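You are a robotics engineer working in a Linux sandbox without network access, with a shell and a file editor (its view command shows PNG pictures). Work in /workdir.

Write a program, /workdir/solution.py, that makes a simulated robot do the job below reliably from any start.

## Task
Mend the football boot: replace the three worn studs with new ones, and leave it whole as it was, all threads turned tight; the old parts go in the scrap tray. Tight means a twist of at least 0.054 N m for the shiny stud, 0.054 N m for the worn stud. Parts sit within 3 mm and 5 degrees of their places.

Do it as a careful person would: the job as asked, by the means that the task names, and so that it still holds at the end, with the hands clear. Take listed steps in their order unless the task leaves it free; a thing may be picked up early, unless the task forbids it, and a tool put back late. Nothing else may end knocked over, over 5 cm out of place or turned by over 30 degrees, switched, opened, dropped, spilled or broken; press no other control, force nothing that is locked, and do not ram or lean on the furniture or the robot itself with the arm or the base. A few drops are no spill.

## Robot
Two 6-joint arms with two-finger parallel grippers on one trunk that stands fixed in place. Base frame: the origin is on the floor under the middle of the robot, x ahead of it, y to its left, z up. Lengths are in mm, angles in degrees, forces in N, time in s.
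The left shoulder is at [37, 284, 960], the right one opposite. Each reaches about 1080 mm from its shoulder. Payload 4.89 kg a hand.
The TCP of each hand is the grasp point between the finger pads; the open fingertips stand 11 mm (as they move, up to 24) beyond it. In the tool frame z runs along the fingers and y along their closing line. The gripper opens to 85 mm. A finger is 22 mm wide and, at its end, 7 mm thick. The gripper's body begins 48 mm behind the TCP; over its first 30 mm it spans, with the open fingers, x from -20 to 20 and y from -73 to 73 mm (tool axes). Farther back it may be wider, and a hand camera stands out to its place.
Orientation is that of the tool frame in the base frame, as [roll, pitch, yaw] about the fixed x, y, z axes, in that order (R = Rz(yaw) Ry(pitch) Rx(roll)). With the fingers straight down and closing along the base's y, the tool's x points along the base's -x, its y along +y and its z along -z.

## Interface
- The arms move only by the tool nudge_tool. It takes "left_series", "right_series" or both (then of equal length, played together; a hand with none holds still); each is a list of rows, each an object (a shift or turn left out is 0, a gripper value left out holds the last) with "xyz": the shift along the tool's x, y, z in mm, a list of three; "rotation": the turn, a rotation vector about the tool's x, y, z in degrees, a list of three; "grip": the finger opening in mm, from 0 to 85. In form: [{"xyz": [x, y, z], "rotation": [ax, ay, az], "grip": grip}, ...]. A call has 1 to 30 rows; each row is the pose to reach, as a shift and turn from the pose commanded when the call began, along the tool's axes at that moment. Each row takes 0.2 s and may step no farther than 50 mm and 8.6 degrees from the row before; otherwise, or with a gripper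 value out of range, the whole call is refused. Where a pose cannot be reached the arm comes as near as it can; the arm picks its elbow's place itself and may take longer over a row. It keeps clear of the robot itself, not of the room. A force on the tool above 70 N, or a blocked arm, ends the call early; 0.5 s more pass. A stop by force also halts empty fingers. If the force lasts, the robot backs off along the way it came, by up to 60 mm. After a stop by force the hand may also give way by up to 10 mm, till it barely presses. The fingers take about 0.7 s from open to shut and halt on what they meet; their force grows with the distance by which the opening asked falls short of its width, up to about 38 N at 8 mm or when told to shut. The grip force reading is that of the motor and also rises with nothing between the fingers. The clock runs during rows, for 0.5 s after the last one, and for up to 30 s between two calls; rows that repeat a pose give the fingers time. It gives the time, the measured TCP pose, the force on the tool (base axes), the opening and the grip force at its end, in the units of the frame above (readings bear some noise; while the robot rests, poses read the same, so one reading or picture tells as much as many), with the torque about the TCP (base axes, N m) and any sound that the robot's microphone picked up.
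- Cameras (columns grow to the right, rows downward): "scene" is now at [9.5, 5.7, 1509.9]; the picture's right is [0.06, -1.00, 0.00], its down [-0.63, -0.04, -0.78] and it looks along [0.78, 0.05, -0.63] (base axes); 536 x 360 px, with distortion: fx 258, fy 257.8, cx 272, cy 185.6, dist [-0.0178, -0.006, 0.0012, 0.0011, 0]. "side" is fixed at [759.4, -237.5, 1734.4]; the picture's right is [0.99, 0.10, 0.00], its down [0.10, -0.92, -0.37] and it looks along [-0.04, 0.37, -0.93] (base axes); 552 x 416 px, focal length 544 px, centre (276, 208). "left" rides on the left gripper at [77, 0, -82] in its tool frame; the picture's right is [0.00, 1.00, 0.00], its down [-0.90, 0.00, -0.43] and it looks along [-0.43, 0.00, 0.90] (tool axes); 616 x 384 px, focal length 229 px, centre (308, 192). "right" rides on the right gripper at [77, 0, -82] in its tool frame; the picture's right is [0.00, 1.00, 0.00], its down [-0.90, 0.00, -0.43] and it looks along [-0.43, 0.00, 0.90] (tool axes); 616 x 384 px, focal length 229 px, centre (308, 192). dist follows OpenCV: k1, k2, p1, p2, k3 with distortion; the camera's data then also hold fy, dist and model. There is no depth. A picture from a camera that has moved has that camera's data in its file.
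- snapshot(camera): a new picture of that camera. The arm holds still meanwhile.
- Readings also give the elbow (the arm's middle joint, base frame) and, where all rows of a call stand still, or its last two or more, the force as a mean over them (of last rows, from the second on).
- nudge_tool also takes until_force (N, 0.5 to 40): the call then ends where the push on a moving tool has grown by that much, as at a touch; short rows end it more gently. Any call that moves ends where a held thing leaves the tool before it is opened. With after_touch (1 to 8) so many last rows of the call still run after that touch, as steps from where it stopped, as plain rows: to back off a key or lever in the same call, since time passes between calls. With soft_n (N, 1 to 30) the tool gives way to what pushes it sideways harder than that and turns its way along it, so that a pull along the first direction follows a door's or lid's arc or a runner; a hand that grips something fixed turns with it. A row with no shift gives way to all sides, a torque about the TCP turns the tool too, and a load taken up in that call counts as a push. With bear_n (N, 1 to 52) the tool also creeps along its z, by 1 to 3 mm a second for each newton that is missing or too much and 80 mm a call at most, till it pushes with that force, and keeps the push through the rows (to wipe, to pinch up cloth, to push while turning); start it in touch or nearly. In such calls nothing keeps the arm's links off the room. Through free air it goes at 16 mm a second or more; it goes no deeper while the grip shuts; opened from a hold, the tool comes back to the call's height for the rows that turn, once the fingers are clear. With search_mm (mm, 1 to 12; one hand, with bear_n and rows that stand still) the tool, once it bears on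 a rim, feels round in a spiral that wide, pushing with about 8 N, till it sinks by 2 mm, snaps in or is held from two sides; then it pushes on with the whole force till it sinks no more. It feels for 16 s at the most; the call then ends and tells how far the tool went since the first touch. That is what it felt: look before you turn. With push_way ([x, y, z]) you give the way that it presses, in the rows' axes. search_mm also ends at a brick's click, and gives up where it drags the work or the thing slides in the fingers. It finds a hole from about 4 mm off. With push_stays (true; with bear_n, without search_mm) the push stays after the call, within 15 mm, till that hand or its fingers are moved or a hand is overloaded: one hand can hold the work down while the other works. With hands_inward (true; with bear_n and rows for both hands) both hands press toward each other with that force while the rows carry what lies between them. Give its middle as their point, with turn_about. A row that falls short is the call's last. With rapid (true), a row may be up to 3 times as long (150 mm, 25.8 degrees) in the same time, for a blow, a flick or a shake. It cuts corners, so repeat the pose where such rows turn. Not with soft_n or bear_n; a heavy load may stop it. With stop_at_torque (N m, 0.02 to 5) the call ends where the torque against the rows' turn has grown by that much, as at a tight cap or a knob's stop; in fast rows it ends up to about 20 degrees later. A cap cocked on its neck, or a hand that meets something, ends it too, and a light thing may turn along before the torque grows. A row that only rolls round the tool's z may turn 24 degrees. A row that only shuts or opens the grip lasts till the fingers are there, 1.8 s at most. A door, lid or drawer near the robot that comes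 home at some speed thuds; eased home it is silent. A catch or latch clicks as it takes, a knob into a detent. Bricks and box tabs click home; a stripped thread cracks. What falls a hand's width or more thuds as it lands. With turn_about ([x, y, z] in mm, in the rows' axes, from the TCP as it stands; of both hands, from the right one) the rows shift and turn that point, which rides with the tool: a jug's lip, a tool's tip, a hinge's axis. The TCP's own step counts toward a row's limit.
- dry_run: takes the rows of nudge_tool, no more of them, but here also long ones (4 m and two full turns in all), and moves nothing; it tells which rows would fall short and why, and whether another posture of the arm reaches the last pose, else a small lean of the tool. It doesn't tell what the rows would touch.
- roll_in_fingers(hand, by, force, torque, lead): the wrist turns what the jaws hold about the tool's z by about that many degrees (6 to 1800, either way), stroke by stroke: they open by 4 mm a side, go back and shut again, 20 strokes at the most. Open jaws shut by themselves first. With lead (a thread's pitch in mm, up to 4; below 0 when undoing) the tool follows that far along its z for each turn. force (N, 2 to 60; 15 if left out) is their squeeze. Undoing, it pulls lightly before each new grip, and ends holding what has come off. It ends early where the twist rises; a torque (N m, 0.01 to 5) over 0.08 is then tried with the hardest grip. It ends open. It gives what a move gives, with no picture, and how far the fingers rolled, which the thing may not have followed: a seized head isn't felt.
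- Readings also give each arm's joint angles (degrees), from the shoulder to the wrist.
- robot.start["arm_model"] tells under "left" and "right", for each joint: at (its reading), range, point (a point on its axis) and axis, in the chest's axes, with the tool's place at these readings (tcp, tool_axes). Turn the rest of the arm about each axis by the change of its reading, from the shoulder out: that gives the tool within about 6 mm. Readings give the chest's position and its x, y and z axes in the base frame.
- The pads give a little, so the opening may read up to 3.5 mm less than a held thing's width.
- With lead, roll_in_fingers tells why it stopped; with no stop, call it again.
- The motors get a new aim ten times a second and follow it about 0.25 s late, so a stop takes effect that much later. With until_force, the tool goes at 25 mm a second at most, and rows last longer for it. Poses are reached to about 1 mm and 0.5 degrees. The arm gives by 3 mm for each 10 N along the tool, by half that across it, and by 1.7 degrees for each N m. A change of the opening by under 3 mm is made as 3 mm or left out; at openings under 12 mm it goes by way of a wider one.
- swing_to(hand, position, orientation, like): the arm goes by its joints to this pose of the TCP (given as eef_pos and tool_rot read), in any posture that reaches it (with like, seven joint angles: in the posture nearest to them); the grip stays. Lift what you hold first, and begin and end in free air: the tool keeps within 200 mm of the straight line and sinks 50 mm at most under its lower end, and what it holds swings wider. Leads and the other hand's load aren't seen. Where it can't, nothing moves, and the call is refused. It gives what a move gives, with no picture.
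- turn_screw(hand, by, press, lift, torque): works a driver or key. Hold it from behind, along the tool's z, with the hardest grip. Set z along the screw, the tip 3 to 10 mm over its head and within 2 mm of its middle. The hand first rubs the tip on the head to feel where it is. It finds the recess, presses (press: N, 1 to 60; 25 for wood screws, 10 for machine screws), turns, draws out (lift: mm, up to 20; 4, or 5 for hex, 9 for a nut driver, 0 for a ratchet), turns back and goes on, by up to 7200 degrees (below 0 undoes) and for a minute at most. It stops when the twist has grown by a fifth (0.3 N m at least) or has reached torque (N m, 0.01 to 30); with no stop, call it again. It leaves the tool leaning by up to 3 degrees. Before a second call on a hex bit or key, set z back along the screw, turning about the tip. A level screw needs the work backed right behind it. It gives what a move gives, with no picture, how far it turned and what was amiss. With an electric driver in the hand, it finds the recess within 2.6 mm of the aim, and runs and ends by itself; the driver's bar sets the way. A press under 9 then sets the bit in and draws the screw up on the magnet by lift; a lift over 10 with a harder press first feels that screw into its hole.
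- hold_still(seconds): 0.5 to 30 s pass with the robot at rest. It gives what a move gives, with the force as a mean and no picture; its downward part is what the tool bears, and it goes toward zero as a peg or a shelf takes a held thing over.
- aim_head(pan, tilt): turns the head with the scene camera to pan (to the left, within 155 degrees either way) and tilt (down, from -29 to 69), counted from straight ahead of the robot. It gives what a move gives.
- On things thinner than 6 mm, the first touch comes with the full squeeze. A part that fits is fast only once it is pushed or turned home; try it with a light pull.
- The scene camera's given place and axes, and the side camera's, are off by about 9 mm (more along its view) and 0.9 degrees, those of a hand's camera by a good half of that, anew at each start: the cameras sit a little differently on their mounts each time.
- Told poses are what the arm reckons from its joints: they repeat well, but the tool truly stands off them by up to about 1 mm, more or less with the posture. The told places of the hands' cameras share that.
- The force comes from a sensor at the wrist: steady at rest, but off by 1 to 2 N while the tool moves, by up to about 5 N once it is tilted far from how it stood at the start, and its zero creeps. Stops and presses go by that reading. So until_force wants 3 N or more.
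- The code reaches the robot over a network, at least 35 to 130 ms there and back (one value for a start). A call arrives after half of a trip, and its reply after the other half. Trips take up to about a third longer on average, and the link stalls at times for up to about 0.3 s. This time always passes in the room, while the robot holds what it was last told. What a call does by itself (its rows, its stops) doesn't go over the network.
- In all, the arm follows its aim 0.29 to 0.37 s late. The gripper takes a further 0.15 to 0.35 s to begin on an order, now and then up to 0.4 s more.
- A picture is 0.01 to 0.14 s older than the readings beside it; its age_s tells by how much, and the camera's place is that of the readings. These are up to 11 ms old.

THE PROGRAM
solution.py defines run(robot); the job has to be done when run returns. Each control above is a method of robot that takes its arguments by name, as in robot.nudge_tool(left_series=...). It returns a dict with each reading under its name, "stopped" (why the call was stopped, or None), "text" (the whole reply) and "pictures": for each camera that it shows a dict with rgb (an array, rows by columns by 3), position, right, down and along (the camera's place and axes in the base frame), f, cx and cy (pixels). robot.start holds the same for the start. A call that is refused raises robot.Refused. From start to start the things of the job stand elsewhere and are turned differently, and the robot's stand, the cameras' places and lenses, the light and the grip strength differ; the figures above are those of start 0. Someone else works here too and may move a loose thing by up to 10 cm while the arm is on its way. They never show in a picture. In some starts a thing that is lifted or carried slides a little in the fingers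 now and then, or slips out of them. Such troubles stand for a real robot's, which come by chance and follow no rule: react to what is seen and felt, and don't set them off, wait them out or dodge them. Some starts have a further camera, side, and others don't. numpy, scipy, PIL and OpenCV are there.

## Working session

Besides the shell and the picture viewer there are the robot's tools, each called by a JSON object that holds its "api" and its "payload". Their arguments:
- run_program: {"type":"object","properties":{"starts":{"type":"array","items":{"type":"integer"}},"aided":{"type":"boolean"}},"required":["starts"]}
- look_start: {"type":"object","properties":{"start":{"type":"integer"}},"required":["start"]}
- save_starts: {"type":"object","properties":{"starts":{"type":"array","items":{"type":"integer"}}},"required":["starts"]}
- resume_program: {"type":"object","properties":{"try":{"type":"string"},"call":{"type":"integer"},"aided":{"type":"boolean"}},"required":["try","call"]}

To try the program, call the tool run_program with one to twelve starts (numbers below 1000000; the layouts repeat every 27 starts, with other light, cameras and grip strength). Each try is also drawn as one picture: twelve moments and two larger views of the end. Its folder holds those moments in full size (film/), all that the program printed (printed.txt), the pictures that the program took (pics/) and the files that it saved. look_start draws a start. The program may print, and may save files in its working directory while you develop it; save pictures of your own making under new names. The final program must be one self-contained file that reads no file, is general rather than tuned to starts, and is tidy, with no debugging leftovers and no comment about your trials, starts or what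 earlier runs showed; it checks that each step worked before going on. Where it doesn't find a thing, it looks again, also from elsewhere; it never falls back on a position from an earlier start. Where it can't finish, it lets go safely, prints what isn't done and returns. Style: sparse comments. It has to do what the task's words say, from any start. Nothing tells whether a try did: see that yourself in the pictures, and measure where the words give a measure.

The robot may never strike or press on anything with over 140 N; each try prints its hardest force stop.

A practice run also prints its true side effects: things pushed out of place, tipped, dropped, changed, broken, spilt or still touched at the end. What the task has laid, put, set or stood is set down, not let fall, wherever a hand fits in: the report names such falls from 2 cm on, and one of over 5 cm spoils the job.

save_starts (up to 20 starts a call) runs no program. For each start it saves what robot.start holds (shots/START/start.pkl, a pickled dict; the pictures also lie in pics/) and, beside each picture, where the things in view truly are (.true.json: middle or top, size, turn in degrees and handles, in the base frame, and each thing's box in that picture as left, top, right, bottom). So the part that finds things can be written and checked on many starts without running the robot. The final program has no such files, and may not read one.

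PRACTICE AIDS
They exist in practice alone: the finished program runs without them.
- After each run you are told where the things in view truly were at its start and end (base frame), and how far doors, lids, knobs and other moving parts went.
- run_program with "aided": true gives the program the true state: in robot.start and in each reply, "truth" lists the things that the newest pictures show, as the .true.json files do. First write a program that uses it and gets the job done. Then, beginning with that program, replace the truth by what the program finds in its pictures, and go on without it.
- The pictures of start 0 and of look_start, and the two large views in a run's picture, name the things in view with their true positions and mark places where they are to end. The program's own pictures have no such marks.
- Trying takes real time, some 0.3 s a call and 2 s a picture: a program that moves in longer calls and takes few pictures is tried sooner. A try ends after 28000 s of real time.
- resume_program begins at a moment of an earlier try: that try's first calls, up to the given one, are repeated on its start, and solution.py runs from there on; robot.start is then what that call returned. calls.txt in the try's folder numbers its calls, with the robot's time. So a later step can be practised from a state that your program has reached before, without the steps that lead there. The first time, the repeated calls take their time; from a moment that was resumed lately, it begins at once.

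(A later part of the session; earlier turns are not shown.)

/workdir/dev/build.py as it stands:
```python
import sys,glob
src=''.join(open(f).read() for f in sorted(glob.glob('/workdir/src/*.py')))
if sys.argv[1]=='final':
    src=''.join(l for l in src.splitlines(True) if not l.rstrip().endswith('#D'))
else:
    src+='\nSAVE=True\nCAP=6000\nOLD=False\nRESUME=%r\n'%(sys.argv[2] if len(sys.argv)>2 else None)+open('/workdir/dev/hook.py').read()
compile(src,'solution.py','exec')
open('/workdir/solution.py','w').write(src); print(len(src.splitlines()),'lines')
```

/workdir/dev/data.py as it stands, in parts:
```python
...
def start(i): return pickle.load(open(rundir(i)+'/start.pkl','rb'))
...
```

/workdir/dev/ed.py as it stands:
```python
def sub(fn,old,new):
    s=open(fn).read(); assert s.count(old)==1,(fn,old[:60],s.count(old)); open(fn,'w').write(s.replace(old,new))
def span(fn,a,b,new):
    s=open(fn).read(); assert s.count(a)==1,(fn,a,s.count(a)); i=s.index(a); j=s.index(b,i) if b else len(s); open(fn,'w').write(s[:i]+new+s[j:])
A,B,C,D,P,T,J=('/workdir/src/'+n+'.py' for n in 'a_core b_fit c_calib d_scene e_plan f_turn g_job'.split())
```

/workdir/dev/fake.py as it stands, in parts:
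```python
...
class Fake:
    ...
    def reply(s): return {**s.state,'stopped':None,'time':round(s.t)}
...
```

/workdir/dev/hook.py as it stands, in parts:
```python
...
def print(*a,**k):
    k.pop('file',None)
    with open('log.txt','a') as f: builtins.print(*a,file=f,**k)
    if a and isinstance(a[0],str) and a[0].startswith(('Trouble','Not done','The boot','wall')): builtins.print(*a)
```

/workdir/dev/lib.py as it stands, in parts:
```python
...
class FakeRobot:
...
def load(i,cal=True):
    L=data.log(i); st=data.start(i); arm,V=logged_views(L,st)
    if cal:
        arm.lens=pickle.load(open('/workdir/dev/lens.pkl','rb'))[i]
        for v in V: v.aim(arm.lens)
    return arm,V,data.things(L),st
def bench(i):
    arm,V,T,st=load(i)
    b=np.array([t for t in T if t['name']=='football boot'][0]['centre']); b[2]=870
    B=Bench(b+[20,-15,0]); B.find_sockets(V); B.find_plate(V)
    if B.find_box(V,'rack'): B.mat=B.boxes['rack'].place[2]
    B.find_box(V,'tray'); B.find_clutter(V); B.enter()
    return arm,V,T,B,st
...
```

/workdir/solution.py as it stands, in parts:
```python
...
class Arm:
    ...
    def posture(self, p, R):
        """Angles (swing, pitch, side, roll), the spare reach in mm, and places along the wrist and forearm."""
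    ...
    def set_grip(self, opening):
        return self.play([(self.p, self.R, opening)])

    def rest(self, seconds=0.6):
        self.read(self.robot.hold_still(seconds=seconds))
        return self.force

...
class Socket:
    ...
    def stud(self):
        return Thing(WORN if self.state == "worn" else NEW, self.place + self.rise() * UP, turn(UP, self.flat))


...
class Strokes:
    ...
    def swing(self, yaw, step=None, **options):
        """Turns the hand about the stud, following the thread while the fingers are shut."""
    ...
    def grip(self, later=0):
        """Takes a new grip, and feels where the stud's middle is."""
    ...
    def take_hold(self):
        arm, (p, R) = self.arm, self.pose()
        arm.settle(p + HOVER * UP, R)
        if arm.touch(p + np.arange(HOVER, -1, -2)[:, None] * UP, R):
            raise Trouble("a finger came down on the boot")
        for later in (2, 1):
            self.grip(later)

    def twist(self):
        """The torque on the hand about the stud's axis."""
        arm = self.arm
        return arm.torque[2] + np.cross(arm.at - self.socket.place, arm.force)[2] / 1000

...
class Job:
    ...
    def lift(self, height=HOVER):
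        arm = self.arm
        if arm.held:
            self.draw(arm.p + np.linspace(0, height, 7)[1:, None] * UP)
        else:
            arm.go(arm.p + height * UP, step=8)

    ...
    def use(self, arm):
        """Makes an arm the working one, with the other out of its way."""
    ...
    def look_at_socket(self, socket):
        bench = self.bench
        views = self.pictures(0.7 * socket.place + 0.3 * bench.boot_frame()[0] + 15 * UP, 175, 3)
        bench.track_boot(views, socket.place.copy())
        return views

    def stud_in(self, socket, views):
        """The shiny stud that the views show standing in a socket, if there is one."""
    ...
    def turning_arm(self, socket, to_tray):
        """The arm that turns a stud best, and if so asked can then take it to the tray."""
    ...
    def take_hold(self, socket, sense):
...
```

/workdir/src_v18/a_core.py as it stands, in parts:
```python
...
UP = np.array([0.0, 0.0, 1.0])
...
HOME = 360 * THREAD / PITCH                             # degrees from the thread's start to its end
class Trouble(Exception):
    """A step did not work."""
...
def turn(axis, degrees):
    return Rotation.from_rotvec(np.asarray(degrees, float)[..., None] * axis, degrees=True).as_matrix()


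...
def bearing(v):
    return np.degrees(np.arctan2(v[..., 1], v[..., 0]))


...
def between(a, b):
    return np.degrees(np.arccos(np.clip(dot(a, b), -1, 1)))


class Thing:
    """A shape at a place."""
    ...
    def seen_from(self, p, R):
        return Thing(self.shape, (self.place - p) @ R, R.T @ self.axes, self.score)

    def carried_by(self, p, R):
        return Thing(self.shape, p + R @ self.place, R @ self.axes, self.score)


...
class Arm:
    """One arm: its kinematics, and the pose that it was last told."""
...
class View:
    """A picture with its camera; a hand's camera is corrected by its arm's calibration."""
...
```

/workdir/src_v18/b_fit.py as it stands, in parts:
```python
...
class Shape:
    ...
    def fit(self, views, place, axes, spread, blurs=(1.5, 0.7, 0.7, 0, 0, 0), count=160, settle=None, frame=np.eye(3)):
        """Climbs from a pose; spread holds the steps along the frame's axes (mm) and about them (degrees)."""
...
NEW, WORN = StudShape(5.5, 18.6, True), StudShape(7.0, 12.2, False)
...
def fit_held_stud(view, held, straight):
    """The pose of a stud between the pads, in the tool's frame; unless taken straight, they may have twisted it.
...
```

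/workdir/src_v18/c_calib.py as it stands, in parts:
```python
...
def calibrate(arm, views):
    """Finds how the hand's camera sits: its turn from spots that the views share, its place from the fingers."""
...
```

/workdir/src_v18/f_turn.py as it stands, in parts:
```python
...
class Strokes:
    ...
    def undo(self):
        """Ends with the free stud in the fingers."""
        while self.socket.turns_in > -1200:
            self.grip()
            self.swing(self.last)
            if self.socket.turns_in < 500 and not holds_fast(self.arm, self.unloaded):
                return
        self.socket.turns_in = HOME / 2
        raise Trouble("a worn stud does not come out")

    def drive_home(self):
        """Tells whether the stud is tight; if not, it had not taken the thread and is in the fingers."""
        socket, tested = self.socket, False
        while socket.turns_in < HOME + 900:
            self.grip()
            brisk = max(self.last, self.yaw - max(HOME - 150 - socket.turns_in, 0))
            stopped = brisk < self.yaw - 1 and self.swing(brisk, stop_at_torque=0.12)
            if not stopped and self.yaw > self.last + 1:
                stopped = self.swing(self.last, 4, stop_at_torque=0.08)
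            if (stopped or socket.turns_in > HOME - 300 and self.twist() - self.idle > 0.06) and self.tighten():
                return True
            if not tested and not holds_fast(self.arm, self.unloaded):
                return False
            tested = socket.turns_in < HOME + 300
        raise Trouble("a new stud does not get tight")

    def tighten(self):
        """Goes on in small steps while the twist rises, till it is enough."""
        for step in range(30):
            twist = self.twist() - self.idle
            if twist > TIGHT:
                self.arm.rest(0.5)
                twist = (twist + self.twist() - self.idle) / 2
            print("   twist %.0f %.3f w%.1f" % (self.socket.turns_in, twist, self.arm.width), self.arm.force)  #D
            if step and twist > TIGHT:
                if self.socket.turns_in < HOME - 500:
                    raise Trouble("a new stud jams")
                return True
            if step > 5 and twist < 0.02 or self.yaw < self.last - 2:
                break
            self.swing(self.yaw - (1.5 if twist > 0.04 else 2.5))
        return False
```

View /workdir/v/m.png

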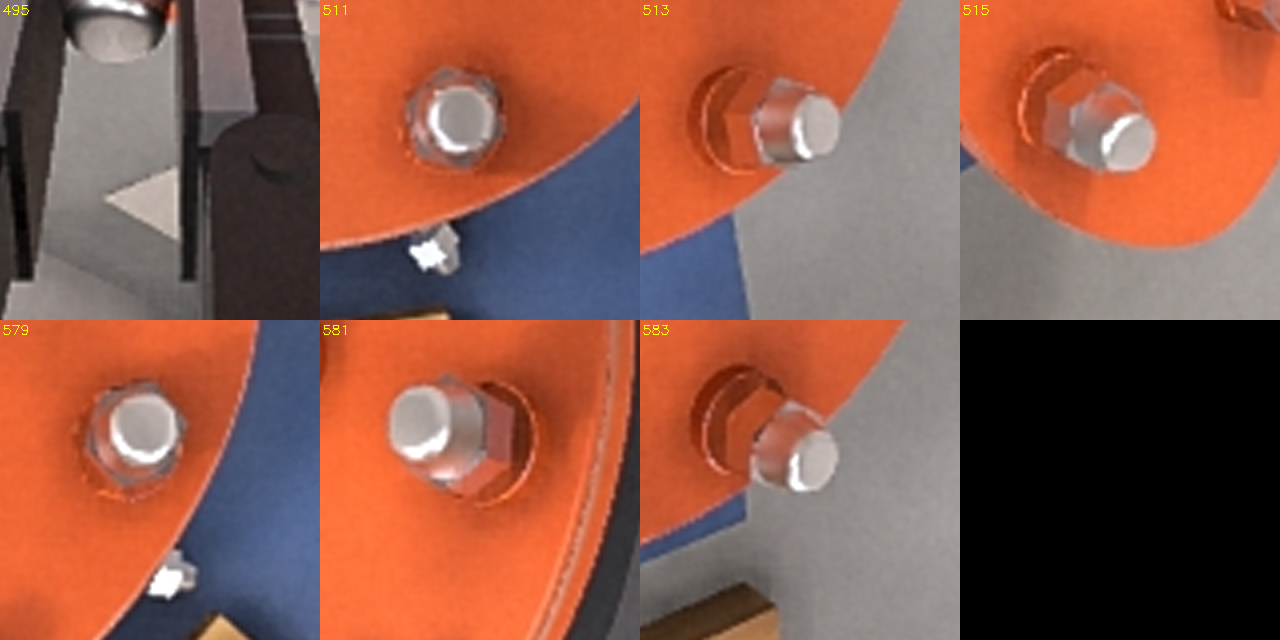

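```bash
cd /workdir; cat > dev/t_407.py <<'E'
from lib import *
import json
d='/workdir/runs/027_start407/pics/'
st=data.start(2); arm=Arm(FakeRobot(st),'right'); p0=st['pictures']['right']; v0=View(p0,arm)
loc=(v0.told_place-arm.at)@arm.axes; rel=arm.axes.T@v0.told_axes
def view(n,w):
    f=d+'%03d_right'%n; j=json.load(open(f+'.json')); j['rgb']=cv2.imread(f+'.png')[:,:,::-1].copy(); t=View(j)
    arm.axes=t.told_axes@rel.T; arm.at=t.told_place-arm.axes@loc; arm.width=w; return View(j,arm)
V=[view(n,85) for n in (432,434,436,439,441,443,445,447,449,451,453,455,457,460)]
calibrate(arm,V); print(arm.lens)
for ns in ((511,513,515),(579,581,583)):
    W=[view(n,28) for n in ns]
    for at in ([891,-13,905.],[891,41,901.5]):
        f=max((NEW.fit(W,np.array(at),turn(UP,s),[1,1,1,4,4,8],blurs=(1.5,.7,.7,.7,0,0,0,0),count=400) for s in(0,20,40)),key=lambda f:f.score)
        print(ns,f.place,f.axes[:,2],'tilt %.1f score %.2f'%(between(f.axes[:,2],UP),f.score))
v=view(495,16); print(arm.at,arm.axes,between(arm.axes[:,2],-UP))
g=Thing(NEW,np.array([891,-13,901.5+4.8+30]),turn(UP,bearing(arm.axes[:,1]))).seen_from(arm.at,arm.axes)
for s in (True,False):
    h=fit_held_stud(v,g,s); w=h.carried_by(arm.at,arm.axes); print(s,h.score,h.place,w.place,w.axes[:,2],between(w.axes[:,2],UP))
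cv2.imwrite('/workdir/v/m.png',cv2.resize(v.rgb[100:330,180:440,::-1],None,fx=3,fy=3,interpolation=cv2.INTER_CUBIC))
E
cd dev; OMP_NUM_THREADS=1 python t_407.py; grep -n "def fit_held_stud" -A32 ../src/b_fit.py; cd ..; python dev/build.py dev
```

```text
[ 4.49  6.87  7.96  0.25  0.08 -0.08]
(511, 513, 515) [891.43 -12.47 905.67] [-0.07 -0.05  1.  ] tilt 4.8 score 1.09
(511, 513, 515) [890.13  41.34 901.22] [ 0.   -0.07  1.  ] tilt 3.8 score 0.94
(579, 581, 583) [889.95 -12.74 905.88] [-0.   -0.03  1.  ] tilt 1.6 score 1.13
(579, 581, 583) [890.03  40.89 901.83] [-0.01 -0.02  1.  ] tilt 1.2 score 1.03
[890.82 -11.91 964.51] [[-0.62 -0.77  0.18]
 [-0.73  0.64  0.22]
 [-0.28 -0.   -0.96]] 16.49957641107083
True 0.8379560217707115 [ 8.21 -0.   26.54] [890.61 -12.18 936.73] [-0.  0.  1.] 0.011252449543663699
False 0.8554124729273757 [ 8.37  0.03 26.64] [890.51 -12.25 936.59] [0.02 0.01 1.  ] 1.032639832092272
188:def fit_held_stud(view, held, straight):
189-    """The pose of a stud between the pads, in the tool's frame; unless taken straight, they may have twisted it.
190-
191-    One picture tells little about depth, so that stays as expected."""
192-    (tcp, tool), shape = view.tool, held.shape
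193-    guess, across = held.carried_by(tcp, tool), tool[:, 1]
194-    middle = guess.at(shape.middle)
195-    sight = unit(middle - view.place)
196-    frame = np.column_stack([unit(np.cross(across, sight)), across, unit(sight - across * (sight @ across))])
197-    starts, play, blurs = grid(range(-45, 46, 15), (0, -14, 14, -28, 28), (0, 30)), 3, (1.5, 0.7, 0.7, 0, 0, 0)
198-    if straight:
199-        side = unit(np.cross(guess.axes[:, 2], across))
200-        guess.axes = np.column_stack([across, side, np.cross(across, side)])
201-        starts, play, blurs = [(0, 0, 30 * (view.opening > FLATS + 1.2))], 0, (0.7, 0, 0)
202-    fits, shifts = [], grid(np.arange(-8, 8.1, 0.5), (-1, 0, 1)) @ frame[:, :2].T
203-    for twist, tip, spin in starts:
204-        axes = turn(tool[:, 2], twist) @ turn(across, tip) @ guess.axes @ turn(UP, spin)
205-        place = middle - axes @ shape.middle
206-        ends = (place + shape.hull @ axes.T - tcp) @ across
207-        places = place - (ends.min() + ends.max()) / 2 * across + shifts
208-        place = places[np.argmax(shape.match([view], places, axes, blurs[0]) - length(shifts) / 80)]
209-        fit = shape.fit([view], place, axes, [0.8, 0.5, 0, play, play, play], blurs, frame=frame)
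210-        ends = (fit.at(shape.hull) - tcp) @ across
211-        fit.place = fit.place - (ends.min() + ends.max()) / 2 * across
212-        fits.append((fit.score - 0.03 * abs(np.ptp(ends) - view.opening) - abs(tip) / 300, fit))
213-    return max(fits, key=lambda pair: pair[0])[1].seen_from(tcp, tool)
2046 lines
```

View /workdir/v/m.png

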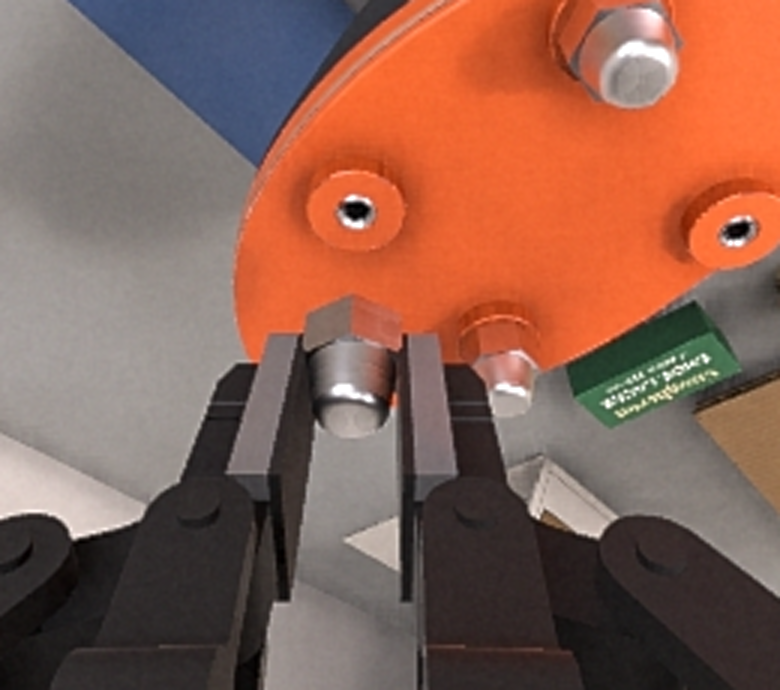

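```bash
cd /workdir/dev; cat > e22.py <<'E'
from ed import *
sub(T,'''        """Tells whether the stud is tight; if not, it had not taken the thread and is in the fingers."""
''','''        """Tells whether the stud is tight; if not, it had missed the thread or jammed, and is free in the fingers."""
''')
sub(T,''' > 0.06) and self.tighten():
                return True
''',''' > 0.06) and self.tighten():
                if socket.turns_in > HOME - 500:
                    return True
                print("Trouble: a new stud jams; it is backed out")
                self.sense, self.first, self.last = 1, self.last, self.first
                self.undo()
                return False
''')
sub(T,'''                if self.socket.turns_in < HOME - 500:
                    raise Trouble("a new stud jams")
''','')
sub(T,'raise Trouble("a worn stud does not come out")','raise Trouble("a stud does not come out")')
E
python e22.py; cd ..; python dev/build.py dev
```

```text
2049 lines
```

{"api": "run_program", "payload": {"starts": [407], "aided": true}}

```text
start 407: the program ran to its end; ended at 6001 s after 3349 calls; force stops 0; side effects: none; picture: runs/028_start407/film.png
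truly, at the start (base frame, mm): shiny stud middle [773.0, -105.0, 768.0], turned -90.0 degrees; shiny stud middle [716.0, 35.0, 909.0], turned 0.0 degrees; shiny stud middle [831.0, -14.0, 909.0], turned 0.0 degrees; shiny stud middle [887.0, -56.0, 751.0], turned 66.0 degrees; shiny stud middle [863.0, -105.0, 768.0], turned -90.0 degrees; shiny stud middle [891.0, 41.0, 909.0], turned 0.0 degrees; worn stud middle [716.0, -6.0, 906.0], turned 0.0 degrees; worn stud middle [831.0, 44.0, 906.0], turned 0.0 degrees; worn stud middle [891.0, -13.0, 906.0], turned 0.0 degrees; scrap tray top [818.0, 155.0, 745.0], turned 0.0 degrees; brown cream jar middle [674.0, -236.0, 769.0], turned 0.0 degrees; navy cream jar middle [673.0, 263.0, 761.0], turned -90.0 degrees
truly, at the end (base frame, mm): shiny stud middle [889.0, -27.0, 914.0], turned -9.0 degrees; shiny stud middle [718.0, 34.0, 909.0], turned -4.0 degrees; shiny stud middle [829.0, -23.0, 909.0], turned -4.0 degrees; shiny stud middle [888.0, -69.0, 750.0], turned 121.0 degrees; shiny stud middle [863.0, -105.0, 768.0], turned -90.0 degrees; shiny stud middle [893.0, 27.0, 909.0], turned -4.0 degrees; worn stud middle [818.0, 154.0, 754.0], turned 90.0 degrees; worn stud middle [849.0, 155.0, 754.0], turned 90.0 degrees; worn stud middle [788.0, 155.0, 753.0], turned 9.0 degrees; scrap tray top [818.0, 155.0, 745.0], turned 0.0 degrees; football boot middle [819.0, 6.0, 822.0], turned -4.0 degrees; stud rack middle [818.0, -105.0, 751.0], turned 0.0 degrees; dauber brush middle [818.0, -233.0, 787.0], turned -90.0 degrees; scrap tray middle [818.0, 155.0, 754.0], turned 0.0 degrees; black cream jar middle [752.0, -236.0, 769.0], turned 0.0 degrees; shine caddy middle [810.0, -273.0, 754.0], turned 0.0 degrees
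truly, parts that move: brown carton right top flap turns from 90 (shut) to 0 (open) degrees: -0 at the start, -0 to -0 on the way, -0 at the end; brown carton right wall turns from 90 (shut) to 0 (open) degrees: 2 at the start, 2 to 2 on the way, 2 at the end; brown carton right bottom flap turns from 90 (shut) to 0 (open) degrees: -0 at the start, -0 to -0 on the way, -0 at the end; brown carton back bottom flap turns from 90 (shut) to 0 (open) degrees: 0 at the start, 0 to 0 on the way, 0 at the end
; it is backed out
Trouble: a new stud jams; it is backed out
Trouble: a new stud jams; it is backed out
Trouble: a new stud jams; it is backed out
Trouble: a new stud jams; it is backed out
Trouble: a new stud jams; it is backed out
Trouble: a new stud jams; it is backed out
Trouble: a new stud jams; it is backed out
Trouble: a new stud jams; it is backed out
Trouble: a new stud jams; it is backed out
Trouble: a new stud jams; it is backed out
Trouble: a new stud jams; it is backed out
Trouble: a new stud jams; it is backed out
Trouble: a new stud jams; it is backed out
Trouble: a new stud jams; it is backed out
Trouble: a new stud jams; it is backed out
Trouble: a new stud jams; it is backed out
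Trouble: a new stud jams; it is backed out
Trouble: a new stud jams; it is backed out
Trouble: a new stud jams; it is backed out
Trouble: a new stud jams; it is backed out
Trouble: a new stud jams; it is backed out
Trouble: a new stud jams; it is backed out
Trouble: a new stud jams; it is backed out
Trouble: a new stud jams; it is backed out
Trouble: a new stud jams; it is backed out
Trouble: a new stud jams; it is backed out
Trouble: a new stud jams; it is backed out
Trouble: a new stud jams; it is backed out
Trouble: a new stud jams; it is backed out
Trouble: a new stud jams; it is backed out
Trouble: a new stud jams; it is backed out
Trouble: a new stud jams; it is backed out
Traceback (most recent call last):
  File "solution.py", line 2041, in run
    else: _run(robot)
          ~~~~^^^^^^^
  File "solution.py", line 1950, in run
    job.work()
    ~~~~~~~~^^
  File "solution.py", line 1931, in work
    step[0](*step[1:])
    ~~~~~~~^^^^^^^^^^^
  File "solution.py", line 1871, in drive_home
    if self.take_hold(socket, -1).drive_home():
       ~~~~~~~~~~~~~~^^^^^^^^^^^^
  File "solution.py", line 1778, in take_hold
    strokes.take_hold()
    ~~~~~~~~~~~~~~~~~^^
  File "solution.py", line 1342, in take_hold
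    self.grip(later)
    ~~~~~~~~~^^^^^^^
  File "solution.py", line 1329, in grip
    arm.play([(*self.pose(), TURNING_GRIP), self.pose()])
    ~~~~~~~~^^^^^^^^^^^^^^^^^^^^^^^^^^^^^^^^^^^^^^^^^^^^^
  File "solution.py", line 208, in play
    self.read(self.robot.nudge_tool(**{self.side + "_series": rows}, **options))
              ~~~~~~~~~~~~~~~~~~~~~^^^^^^^^^^^^^^^^^^^^^^^^^^^^^^^^^^^^^^^^^^^^
  File "solution.py", line 1974, in g
    if s.last['time']>CAP: raise Cap()
                           ^^^^^^^^^^^
<run_path>.Cap
wall 6546 cpu 150 sim 6000.5
```

```bash
cd /workdir; cp dev/final_v18.py solution.py; n=$(grep -n "supply" runs/028_start407/log.txt | head -1 | cut -d: -f1); sed -n "$n,+95p" runs/028_start407/log.txt | grep -v "^   loose" | cut -c1-150
```

```text
== [375] t=729.5 supply [891. -13.]
   track 3 0.87 [-0.3  0.8] -0.1
survey right 13 [ 5.6  5.9  7.4  0.1 -0.1 -0.1] boss 901.4 mat 740.6 {'plate': array([794.,  15.]), 'rack': array([ 817., -105.]), 'tray': array([817.
      true err [-0.7  0.9 -0.9] tilt 0
   track 2 0.98 [ 0.  -0.4] 0.0
   stud in: 0.20 True [-4.  -1.3 -3.2] flat 5
pick [ 772.3 -104.1  767.9] lean 16 open 25 short -0.4 True [-0.8  1.2  2.4]
   held 0.77 w16.0 [ 9.1  0.  27. ] [-0.27  0.   -0.96] moved [ 0.5 -0.4  0.3] 0
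      true centre err (tool) [-0.6 -0.   2.6] tilt 0 mine 0
insert [0. 0. 0.] True [ 0.3 -0.7 -0.8] sweep 80 lean 16 [1.  0.6 2.5]
   pull 2.0: 3.0
   pull 3.5: 4.3
== [452] t=890.5 drive_home [891. -13.]
   track 3 0.89 [0.5 0.6] -0.1
   stud in: 1.04 True [-0.3 -0.2  0.2] flat 4
strokes right [890.7 -12.5 901.4] sweep 124 lean 20 t 899.2
   grip 80 w16.0 e-0.7 F[-1.4 -3.1  1.3]
   grip 80 w16.0 e-0.3 F[-1.6  0.   1.1]
   pull 2.0: 4.8
   twist 394 0.101 w16.0 [-0.4  0.6  1. ]
   twist 396 0.113 w16.0 [-0.5  0.2  4. ]
   twist 397 0.105 w16.0 [-0.5 -0.2  3.2]
   twist 515 0.162 w16.0 [-1.7 -0.4  1.8]
   twist 516 0.185 w16.0 [2.  0.8 2. ]
Trouble: a new stud jams; it is backed out
   pull 2.0: 5.4
   pull 2.0: 4.9
   pull 2.0: 5.6
   pull 2.0: 3.6
   pull 2.0: 0.5
   pull 3.5: 0.1
   pull 5.0: 0.2
   held 0.81 w16.0 [ 4.5 -0.  29.9] [-0.34  0.   -0.94] moved [-1.9  0.1 -1.2] 0
      true centre err (tool) [-0.4  0.8  2.4] tilt 0 mine 0
insert [0. 0. 0.] True [ 0.8  0.9 -0.8] sweep 80 lean 20 [1.5 1.9 1.3]
   pull 2.0: 3.5
   pull 3.5: 5.4
== [540] t=1054.6 drive_home [891. -14.]
   track 3 0.88 [ 0.1 -0.1] -0.1
   stud in: 1.10 True [-0.1  1.   0.4] flat 1
strokes right [890.7 -12.6 901.4] sweep 124 lean 20 t 1063.1
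   grip 80 w16.0 e-0.7 F[-2.7 -3.1  1.4]
   grip 80 w16.0 e-0.7 F[-2.  -1.8  1.8]
   twist 176 0.123 w16.0 [-2.7 -1.   1.3]
   twist 178 0.146 w16.0 [-3.8 -0.4 -2.1]
Trouble: a new stud jams; it is backed out
   pull 2.0: 9.7
   pull 2.0: 0.0
   pull 3.5: 0.1
   pull 5.0: 0.0
   held 0.92 w16.0 [ 4.5 -0.  30.1] [-0.34  0.   -0.94] moved [-2.1  0.4 -1.3] 0
      true centre err (tool) [-0.6  0.6  2.7] tilt 0 mine 0
insert [0. 0. 0.] True [ 0.3  0.3 -0.8] sweep 80 lean 20 [-2.3  1.2  2.2]
   pull 2.0: 5.5
== [592] t=1145.4 drive_home [891. -14.]
   track 3 0.83 [ 0.3 -0.2] 0.1
   stud in: 1.05 True [-0.6  1.5  0.3] flat -2
strokes right [890.5 -12.6 901.4] sweep 124 lean 20 t 1153.9
   grip 80 w16.0 e-1.3 F[-1.8 -2.9  2. ]
   grip 80 w16.0 e0.2 F[-2.5  0.   1.8]
   twist 199 0.233 w16.0 [-2.3 -0.8  1.9]
   twist 200 0.255 w16.0 [-1.9 -0.9  1.4]
Trouble: a new stud jams; it is backed out
   pull 2.0: 5.6
   pull 2.0: 4.9
   pull 2.0: 0.3
   pull 3.5: 0.6
   pull 5.0: 0.4
   held 0.81 w16.0 [ 5.3 -0.  29.4] [-0.34 -0.   -0.94] moved [-1.1  0.2 -0.7] 0
      true centre err (tool) [0.3 0.4 1.8] tilt 0 mine 0
insert [0. 0. 0.] True [-0.2 -0.5 -0.8] sweep 80 lean 20 [-2.   0.6  1.3]
   pull 2.0: 4.8
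== [651] t=1246.1 drive_home [891. -14.]
   track 3 0.82 [-0.2 -0.5] -0.2
   stud in: 1.01 True [0.1 1.2 0.3] flat -0
strokes right [890.6 -13.1 901.4] sweep 124 lean 20 t 1254.6
   grip 80 w16.0 e-0.6 F[-5.7 -1.5  2. ]
   grip 80 w16.0 e-0.7 F[-2.1  0.7  1.7]
   twist 176 0.142 w16.0 [-2.3 -0.1  1.1]
   twist 178 0.130 w16.0 [-2.6  0.3  1.2]
   twist 179 0.140 w16.0 [-2.   0.2  1.5]
   twist 181 0.184 w16.0 [-2.5 -0.4  1.9]
Trouble: a new stud jams; it is backed out
   pull 2.0: 5.3
   pull 2.0: -0.3
   pull 3.5: 0.1
   pull 5.0: -0.3
   held 0.85 w16.0 [ 4.6  0.  30.3] [-0.34  0.   -0.94] moved [-1.8 -0.1 -1.1] 0
      true centre err (tool) [-0.7  0.3  2. ] tilt 0 mine 0
insert [0. 0. 0.] True [ 0.3 -0.1 -0.9] sweep 80 lean 20 [-1.5  0.9  0.8]
   pull 2.0: 4.2
== [707] t=1340.5 drive_home [891. -14.]
   track 3 0.86 [-0.  -0.1] -0.1
   stud in: 1.08 True [ 0.4  1.1 -0.1] flat -1
```

```bash
cd /workdir; grep "twist" runs/028_start407/log.txt | awk '{printf "%s:%s ", $2,$3}' | cut -c1-1400; echo; echo; grep -h "strokes" runs/028_start407/log.txt | head -4; grep -h "strokes right \[89" runs/020_*/log.txt | cut -c1-70; echo; grep -h "twist" runs/020_start20[0-5]/log.txt | awk '{printf "%s:%s ", $2,$3}' | cut -c1-1300; ls runs/028_start407 | grep state | sort -t_ -k2 -n | head -12 | tr '\n' ' '
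```

```text
394:0.101 396:0.113 397:0.105 515:0.162 516:0.185 176:0.123 178:0.146 199:0.233 200:0.255 176:0.142 178:0.130 179:0.140 181:0.184 182:0.180 183:0.179 178:0.114 179:0.116 181:0.128 182:0.129 184:0.139 185:0.140 202:0.176 203:0.207 433:0.210 435:0.199 201:0.308 202:0.291 182:0.199 184:0.223 190:0.220 191:0.222 199:0.228 201:0.250 190:0.210 192:0.246 321:0.181 323:0.186 187:0.081 189:0.106 190:0.118 192:0.093 193:0.118 195:0.117 196:0.139 198:0.139 199:0.154 440:0.193 441:0.160 151:0.047 153:0.034 155:0.037 158:0.062 159:0.056 161:0.057 162:0.054 164:0.063 165:0.109 167:0.077 168:0.087 170:0.087 171:0.107 173:0.085 174:0.103 176:0.092 177:0.073 179:0.101 180:0.121 182:0.139 183:0.102 185:0.091 186:0.109 188:0.126 189:0.113 191:0.107 192:0.137 194:0.128 195:0.159 197:0.217 198:0.230 173:0.123 174:0.110 176:0.118 177:0.145 165:0.064 166:0.175 196:0.191 197:0.192 315:0.200 316:0.207 308:0.220 309:0.189 175:0.229 177:0.236 186:0.234 187:0.211 172:0.160 173:0.176 441:0.232 443:0.215 201:0.245 203:0.251 176:0.179 177:0.178 177:0.159 178:0.189 538:0.146 539:0.153 406:0.121 407:0.148 199:0.237 201:0.240 292:0.203 293:0.202 170:0.196 172:0.186 195:0.210 197:0.212 319:0.271 320:0.253 166:0.156 167:0.172 320:0.236 322:0.204 201:0.230 202:0.258 560:0.287 562:0.277 304:0.263 306:0.298 200:0.243 201:0.215 199:0.220 201:0.296 200:0.235 201:0.248 388:0.130 389:0.166 


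strokes left [890.9 -13.7 901.4] sweep 104 lean 20 t 57.6
strokes left [831.2  43.5 901.4] sweep 340 lean 0 t 447.9
strokes left [716.2  -5.8 901.4] sweep 336 lean 0 t 593.8
strokes right [890.7 -12.5 901.4] sweep 124 lean 20 t 899.2
strokes right [891.2 -63.7 900.8] sweep 140 lean 14 t 58.9
strokes right [890.8 -64.5 900.8] sweep 140 lean 14 t 804.8
strokes right [890.4 -13.5 901.7] sweep 124 lean 20 t 945.3
strokes right [890.5 -63.5 901.2] sweep 140 lean 14 t 55.5
strokes right [890.6 -63.7 901.2] sweep 140 lean 14 t 836.8
strokes right [890.7 -13.4 902. ] sweep 124 lean 20 t 58.8
strokes right [891.8 -14.  901.4] sweep 124 lean 20 t 1105.7

2144:-0.053 2146:0.078 2148:0.088 2149:0.097 2151:0.088 2152:0.079 2154:0.108 2155:0.098 2157:0.088 2158:0.079 2160:0.128 2161:0.164 2156:-0.100 2158:0.120 2160:0.130 2161:0.185 2157:-0.120 2160:0.080 2161:0.110 2163:0.115 2164:0.220 2152:-0.028 2154:0.100 2156:0.100 2157:0.130 2159:0.101 2160:0.121 2162:0.120 2163:0.131 2165:0.205 2154:-0.080 2156:0.069 2158:0.120 2159:0.120 2161:0.100 2162:0.180 2154:-0.100 2156:0.110 2158:0.100 2159:0.130 2161:0.100 2162:0.135 2164:0.130 2165:0.275 2152:-0.088 2155:0.101 2156:0.060 2158:0.068 2159:0.058 2161:0.078 2162:0.152 2152:-0.090 2154:0.090 2156:0.090 2157:0.090 2159:0.090 2160:0.110 2162:0.160 2160:-0.090 2162:0.090 2164:0.100 2165:0.090 2167:0.190 2141:-0.027 2143:0.091 2145:0.091 2146:0.120 2148:0.100 2149:0.110 2151:0.131 2152:0.125 2154:0.146 2149:-0.080 2152:0.090 2153:0.080 2155:0.110 2156:0.110 2158:0.110 2159:0.090 2161:0.110 2162:0.185 2150:-0.070 2153:0.110 2154:0.100 2156:0.110 2157:0.130 2159:0.130 2160:0.179 2169:-0.094 2171:0.031 2174:0.061 2175:0.022 2178:0.023 2180:0.159 2154:-0.100 2156:0.100 2158:0.100 2159:0.100 2161:0.100 2162:0.090 2164:0.145 2149:-0.070 2152:0.120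 2153:0.100 2155:0.100 2156:0.110 2158:0.100 2159:0.155 2148:-0.040 2151:0.110 2152:0.090 2154:0.110 2155:0.100 2157:0.120 2158:0.100 2160:0.110 2161:0.1
state_1.z state_32.z state_239.z state_307.z state_375.z state_452.z state_540.z state_592.z state_651.z state_707.z state_761.z state_818.z 
```

```bash
cd /workdir; python dev/build.py dev /workdir/runs/028_start407/state_452.z; cat >> solution.py <<'E'
def _work(job):
    s=[s for s in job.bench.sockets if s.state=='started'][0]
    job.use(job.turning_arm(s,False)); stud=job.stud_in(s,job.look_at_socket(s))
    s.place,s.flat=np.r_[stud.place[:2],s.place[2]],bearing(stud.axes[:,0])
    st=job.take_hold(s,-1); a=job.arm
    def show(tag):
        e=Rotation.from_matrix(a.axes@a.R.T).as_rotvec(degrees=True)
        print(tag,'yaw %.0f in %.0f tw %.3f'%(st.yaw,s.turns_in,st.twist()),'T',a.torque,'F',a.force,'dp',(a.at-a.p).round(1),'dr',e.round(1),'w',a.width,'j',np.round(a.reply[a.side+'_joint angles']).astype(int),'sp %.0f'%a.posture(a.p,a.R)[1])
    a.set_grip(26); st.swing(st.first); show('open')
    while st.yaw>st.last+1: st.swing(max(st.yaw-25,st.last)); show('open')
    job.robot.snapshot(camera='scene'); job.robot.snapshot(camera='right')
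    for k in range(2):
        st.grip(); show('grip')
        while st.yaw>st.last+1: st.swing(max(st.yaw-16,st.last)); show('shut')
        a.rest(1); show('rest'); job.robot.snapshot(camera='right')
    a.set_grip(26); show('open')
    st.grip(); show('grip'); print(st.swing(st.last)); show('fast'); a.rest(1); show('rest'); a.set_grip(26); show('open'); job.lift()
Job.work=_work
E
grep -c . runs/028_start407/calls.txt; sed -n '450,454p' runs/028_start407/calls.txt
```

```text
2049 lines
3349
450 887.4 s nudge_tool
451 889.1 s nudge_tool
452 890.5 s nudge_tool
453 893.9 s nudge_tool
454 894.0 s snapshot
```

{"api": "resume_program", "payload": {"try": "028_start407", "call": 452, "aided": true}}

```text
start 407: the program ran to its end; ended at 975 s after 55 calls; force stops 0; side effects: none; picture: runs/029_start407/film.png
truly, at the start (base frame, mm): shiny stud middle [773.0, -105.0, 768.0], turned -90.0 degrees; shiny stud middle [716.0, 35.0, 909.0], turned 0.0 degrees; shiny stud middle [831.0, -14.0, 909.0], turned 0.0 degrees; shiny stud middle [887.0, -56.0, 751.0], turned 66.0 degrees; shiny stud middle [863.0, -105.0, 768.0], turned -90.0 degrees; shiny stud middle [891.0, 41.0, 909.0], turned 0.0 degrees; worn stud middle [716.0, -6.0, 906.0], turned 0.0 degrees; worn stud middle [831.0, 44.0, 906.0], turned 0.0 degrees; worn stud middle [891.0, -13.0, 906.0], turned 0.0 degrees; scrap tray top [818.0, 155.0, 745.0], turned 0.0 degrees; brown cream jar middle [674.0, -236.0, 769.0], turned 0.0 degrees; navy cream jar middle [673.0, 263.0, 761.0], turned -90.0 degrees
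truly, at the end (base frame, mm): shiny stud middle [891.0, -14.0, 913.0], turned 174.0 degrees; shiny stud middle [716.0, 35.0, 909.0], turned 0.0 degrees; shiny stud middle [831.0, -15.0, 909.0], turned 0.0 degrees; shiny stud middle [887.0, -57.0, 751.0], turned 70.0 degrees; shiny stud middle [863.0, -105.0, 768.0], turned -90.0 degrees; shiny stud middle [891.0, 40.0, 909.0], turned 0.0 degrees; worn stud middle [818.0, 154.0, 754.0], turned 90.0 degrees; worn stud middle [849.0, 155.0, 754.0], turned 90.0 degrees; worn stud middle [788.0, 155.0, 753.0], turned 9.0 degrees; scrap tray top [818.0, 155.0, 745.0], turned 0.0 degrees; football boot middle [818.0, 14.0, 822.0], turned 0.0 degrees; stud rack middle [818.0, -105.0, 751.0], turned 0.0 degrees; scrap tray middle [818.0, 155.0, 754.0], turned 0.0 degrees; dauber brush middle [818.0, -233.0, 787.0], turned -90.0 degrees; black cream jar middle [752.0, -236.0, 769.0], turned 0.0 degrees; shine caddy middle [810.0, -273.0, 754.0], turned 0.0 degrees
truly, parts that move: brown carton right top flap turns from 90 (shut) to 0 (open) degrees: -0 at the start, -0 to -0 on the way, -0 at the end; brown carton right wall turns from 90 (shut) to 0 (open) degrees: 2 at the start, 2 to 2 on the way, 2 at the end; brown carton right bottom flap turns from 90 (shut) to 0 (open) degrees: -0 at the start, -0 to -0 on the way, -0 at the end; brown carton back bottom flap turns from 90 (shut) to 0 (open) degrees: 0 at the start, 0 to 0 on the way, 0 at the end
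wall 83 cpu 3 sim 975.3
```

```bash
cd /workdir; cp dev/final_v18.py solution.py; cut -c1-190 runs/029_start407/log.txt; ls runs/029_start407/pics | grep png
```

```text
   track 3 0.86 [0.4 0.4] -0.1
   stud in: 1.03 True [-0.4 -0.4  0.6] flat 1
strokes right [890.6 -12.8 901.4] sweep 124 lean 20 t 899.3
   grip 80 w16.0 e-0.6 F[-1.4 -0.7  2. ]
   grip 80 w16.0 e0.1 F[-1.4 -0.3  2.1]
open yaw 448 in 80 tw -0.087 T [-0.31 -0.16 -0.08] F [-1.4  1.8  1.1] dp [-0.2 -0.3 -0.6] dr [-0.4  0.1  0. ] w 26.0 j [ 12  65   0  22  93  71 -75] sp 16
open yaw 423 in 80 tw -0.078 T [-0.28 -0.1  -0.07] F [-1.1  1.4  1.7] dp [-0.1 -0.2  0.1] dr [-0.1  0.4 -0.2] w 26.0 j [ 14  58   0  39 110  75 -48] sp 47
open yaw 398 in 80 tw -0.079 T [-0.23 -0.13 -0.07] F [-1.4  1.2  1.7] dp [ 0.3 -0.8  0.2] dr [-0.1  0.2 -0.1] w 26.0 j [ 16  55   0  45 119  83 -21] sp 64
open yaw 373 in 80 tw -0.003 T [-0.06 -0.11  0.  ] F [-1.3  0.3  1.6] dp [ 0.1 -0.7 -0.2] dr [-0.5  0.3  0.1] w 26.0 j [ 18  56   0  45 120  92   5] sp 63
open yaw 348 in 80 tw 0.040 T [ 0.01 -0.2   0.04] F [-1.7  0.1  1.1] dp [ 0.4 -0.5  0.7] dr [0.  0.2 0.2] w 26.0 j [ 21  59   0  38 114 100  31] sp 46
open yaw 324 in 80 tw 0.107 T [ 0.14 -0.22  0.1 ] F [-1.8 -0.8  1.4] dp [-0.3 -0.6  0.3] dr [-0.2  0.2 -0. ] w 26.0 j [ 22  66   0  23  99 107  57] sp 17
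grip yaw 396 in 80 tw -0.036 T [-0.08 -0.18 -0.03] F [-1.6  0.4  0.8] dp [-0.1 -0.5  0.6] dr [-0.4 -0.1  0.2] w 16.0 j [ 16  55   0  46 120  84 -19] sp 64
shut yaw 380 in 96 tw -0.019 T [-0.08 -0.21 -0.01] F [-2.3  1.   1.5] dp [-0.2 -0.3  0.4] dr [-0.4 -0.   0.1] w 16.0 j [ 18  55   0  46 121  89  -3] sp 65
shut yaw 364 in 112 tw 0.028 T [ 0.   -0.22  0.04] F [-2.   2.7  0.8] dp [0.1 0.1 0.6] dr [-0.3  0.1 -0.1] w 16.0 j [ 19  56   0  43 119  95  14] sp 59
shut yaw 348 in 128 tw 0.077 T [ 0.09 -0.2   0.09] F [-1.6  3.2  0.8] dp [-0.3  0.2  0.6] dr [-0.3  0.2  0. ] w 16.0 j [ 21  59   0  38 114 101  31] sp 46
shut yaw 332 in 144 tw 0.110 T [ 0.13 -0.19  0.12] F [-1.   2.9  1.2] dp [-0.2  0.4  0.5] dr [-0.  -0.1  0.2] w 16.0 j [ 22  62   0  30 106 105  48] sp 28
shut yaw 324 in 152 tw 0.091 T [ 0.14 -0.1   0.1 ] F [-0.9  3.   1.5] dp [-0.1  0.2  0.4] dr [ 0.1 -0.1 -0.1] w 16.0 j [ 22  65   0  24 100 107  57] sp 17
rest yaw 324 in 152 tw 0.101 T [ 0.17 -0.11  0.11] F [-1.   3.1  1.5] dp [-0.1  0.2  0.4] dr [ 0.1 -0.1 -0.1] w 16.0 j [ 22  65   0  24 100 107  57] sp 17
grip yaw 444 in 152 tw -0.054 T [-0.29 -0.14 -0.05] F [-0.7  1.7  0.6] dp [ 0.4 -0.5  0.1] dr [-0.2  0.2  0.2] w 16.0 j [ 12  64   0  26  96  71 -71] sp 22
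shut yaw 428 in 168 tw -0.066 T [-0.25 -0.11 -0.05] F [-2.6  1.5  1.1] dp [-0.3 -0.6  0.3] dr [-0.1  0.2 -0. ] w 16.0 j [ 13  59   0  37 107  74 -53] sp 42
shut yaw 412 in 184 tw -0.041 T [-0.22  0.02 -0.03] F [-1.1  1.8  2.6] dp [-0.5 -0.7  0.1] dr [ 0.   0.2 -0.1] w 16.0 j [ 14  56   0  43 115  78 -36] sp 56
shut yaw 396 in 200 tw -0.039 T [-0.1  -0.03 -0.02] F [-6.1  0.4  1.3] dp [-0.8 -0.2  0.3] dr [-0.3  0.3 -0.1] w 16.0 j [ 16  55   0  45 119  83 -19] sp 64
shut yaw 380 in 216 tw -0.044 T [-0.19 -0.02 -0.03] F [-5.2  1.   1.1] dp [-0.8 -0.2  0.3] dr [-0.2  0.2  0.1] w 16.0 j [ 18  55   0  46 121  89  -2] sp 64
shut yaw 364 in 232 tw 0.023 T [-0.03 -0.09  0.03] F [-5.6  1.2  1.1] dp [-0.6  0.1  0. ] dr [-0.   0.3 -0.1] w 16.0 j [ 19  56   0  43 119  95  14] sp 58
shut yaw 348 in 248 tw 0.045 T [-0.04 -0.08  0.05] F [-5.5  2.1  1. ] dp [-0.7  0.1  0.3] dr [-0.1  0.2  0.3] w 16.0 j [ 21  59   0  38 114 100  31] sp 46
shut yaw 332 in 264 tw 0.084 T [ 0.13 -0.17  0.07] F [-6.5  0.3  1. ] dp [-0.4  0.2  0.1] dr [-0.2  0.2 -0. ] w 16.0 j [ 22  63   0  29 105 105  48] sp 27
shut yaw 324 in 272 tw 0.105 T [ 0.18 -0.07  0.11] F [-1.9  2.5  1. ] dp [-0.6  0.2  0.1] dr [ 0.1 -0.1  0.1] w 16.0 j [ 22  65   0  24 100 107  57] sp 17
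rest yaw 324 in 272 tw 0.114 T [ 0.2  -0.11  0.12] F [-1.8  2.7  1. ] dp [-0.6  0.2  0.1] dr [ 0.1 -0.1  0.1] w 16.0 j [ 22  65   0  24 100 107  57] sp 17
open yaw 324 in 272 tw 0.084 T [ 0.08 -0.21  0.08] F [-1.8 -0.4  1.2] dp [-0.1 -1.1  0.4] dr [-0.4 -0.2  0.1] w 26.0 j [ 22  66   0  24 100 107  57] sp 17
grip yaw 444 in 272 tw -0.046 T [-0.32 -0.08 -0.04] F [-0.9  1.7  1.3] dp [-0.1 -0.8  0.5] dr [-0.  -0.1  0.1] w 16.0 j [ 12  63   0  27  97  71 -70] sp 22
None
fast yaw 324 in 392 tw 0.061 T [ 0.03 -0.08  0.06] F [-3.3  2.3  1.1] dp [-0.8  0.7  0.3] dr [-0.2  0.  -0.1] w 16.0 j [ 22  66   0  23 100 107  57] sp 17
rest yaw 324 in 392 tw 0.055 T [ 0.03 -0.11  0.06] F [-2.1  2.7  0.9] dp [-0.8  0.7  0.3] dr [-0.1 -0.  -0. ] w 16.0 j [ 22  66   0  23 100 107  57] sp 17
open yaw 324 in 392 tw 0.064 T [ 0.02 -0.2   0.06] F [-1.5 -0.1  0.6] dp [ 0.  -0.5  0.7] dr [-0.1 -0.  -0.1] w 26.0 j [ 22  66   0  23 100 107  57] sp 17
['a socket is empty', 'a socket is empty', 'a new stud is not tight']
wall 83 cpu 3 sim 975.3
508_right.png
510_right.png
512_right.png
532_scene.png
533_right.png
542_right.png
555_right.png
```

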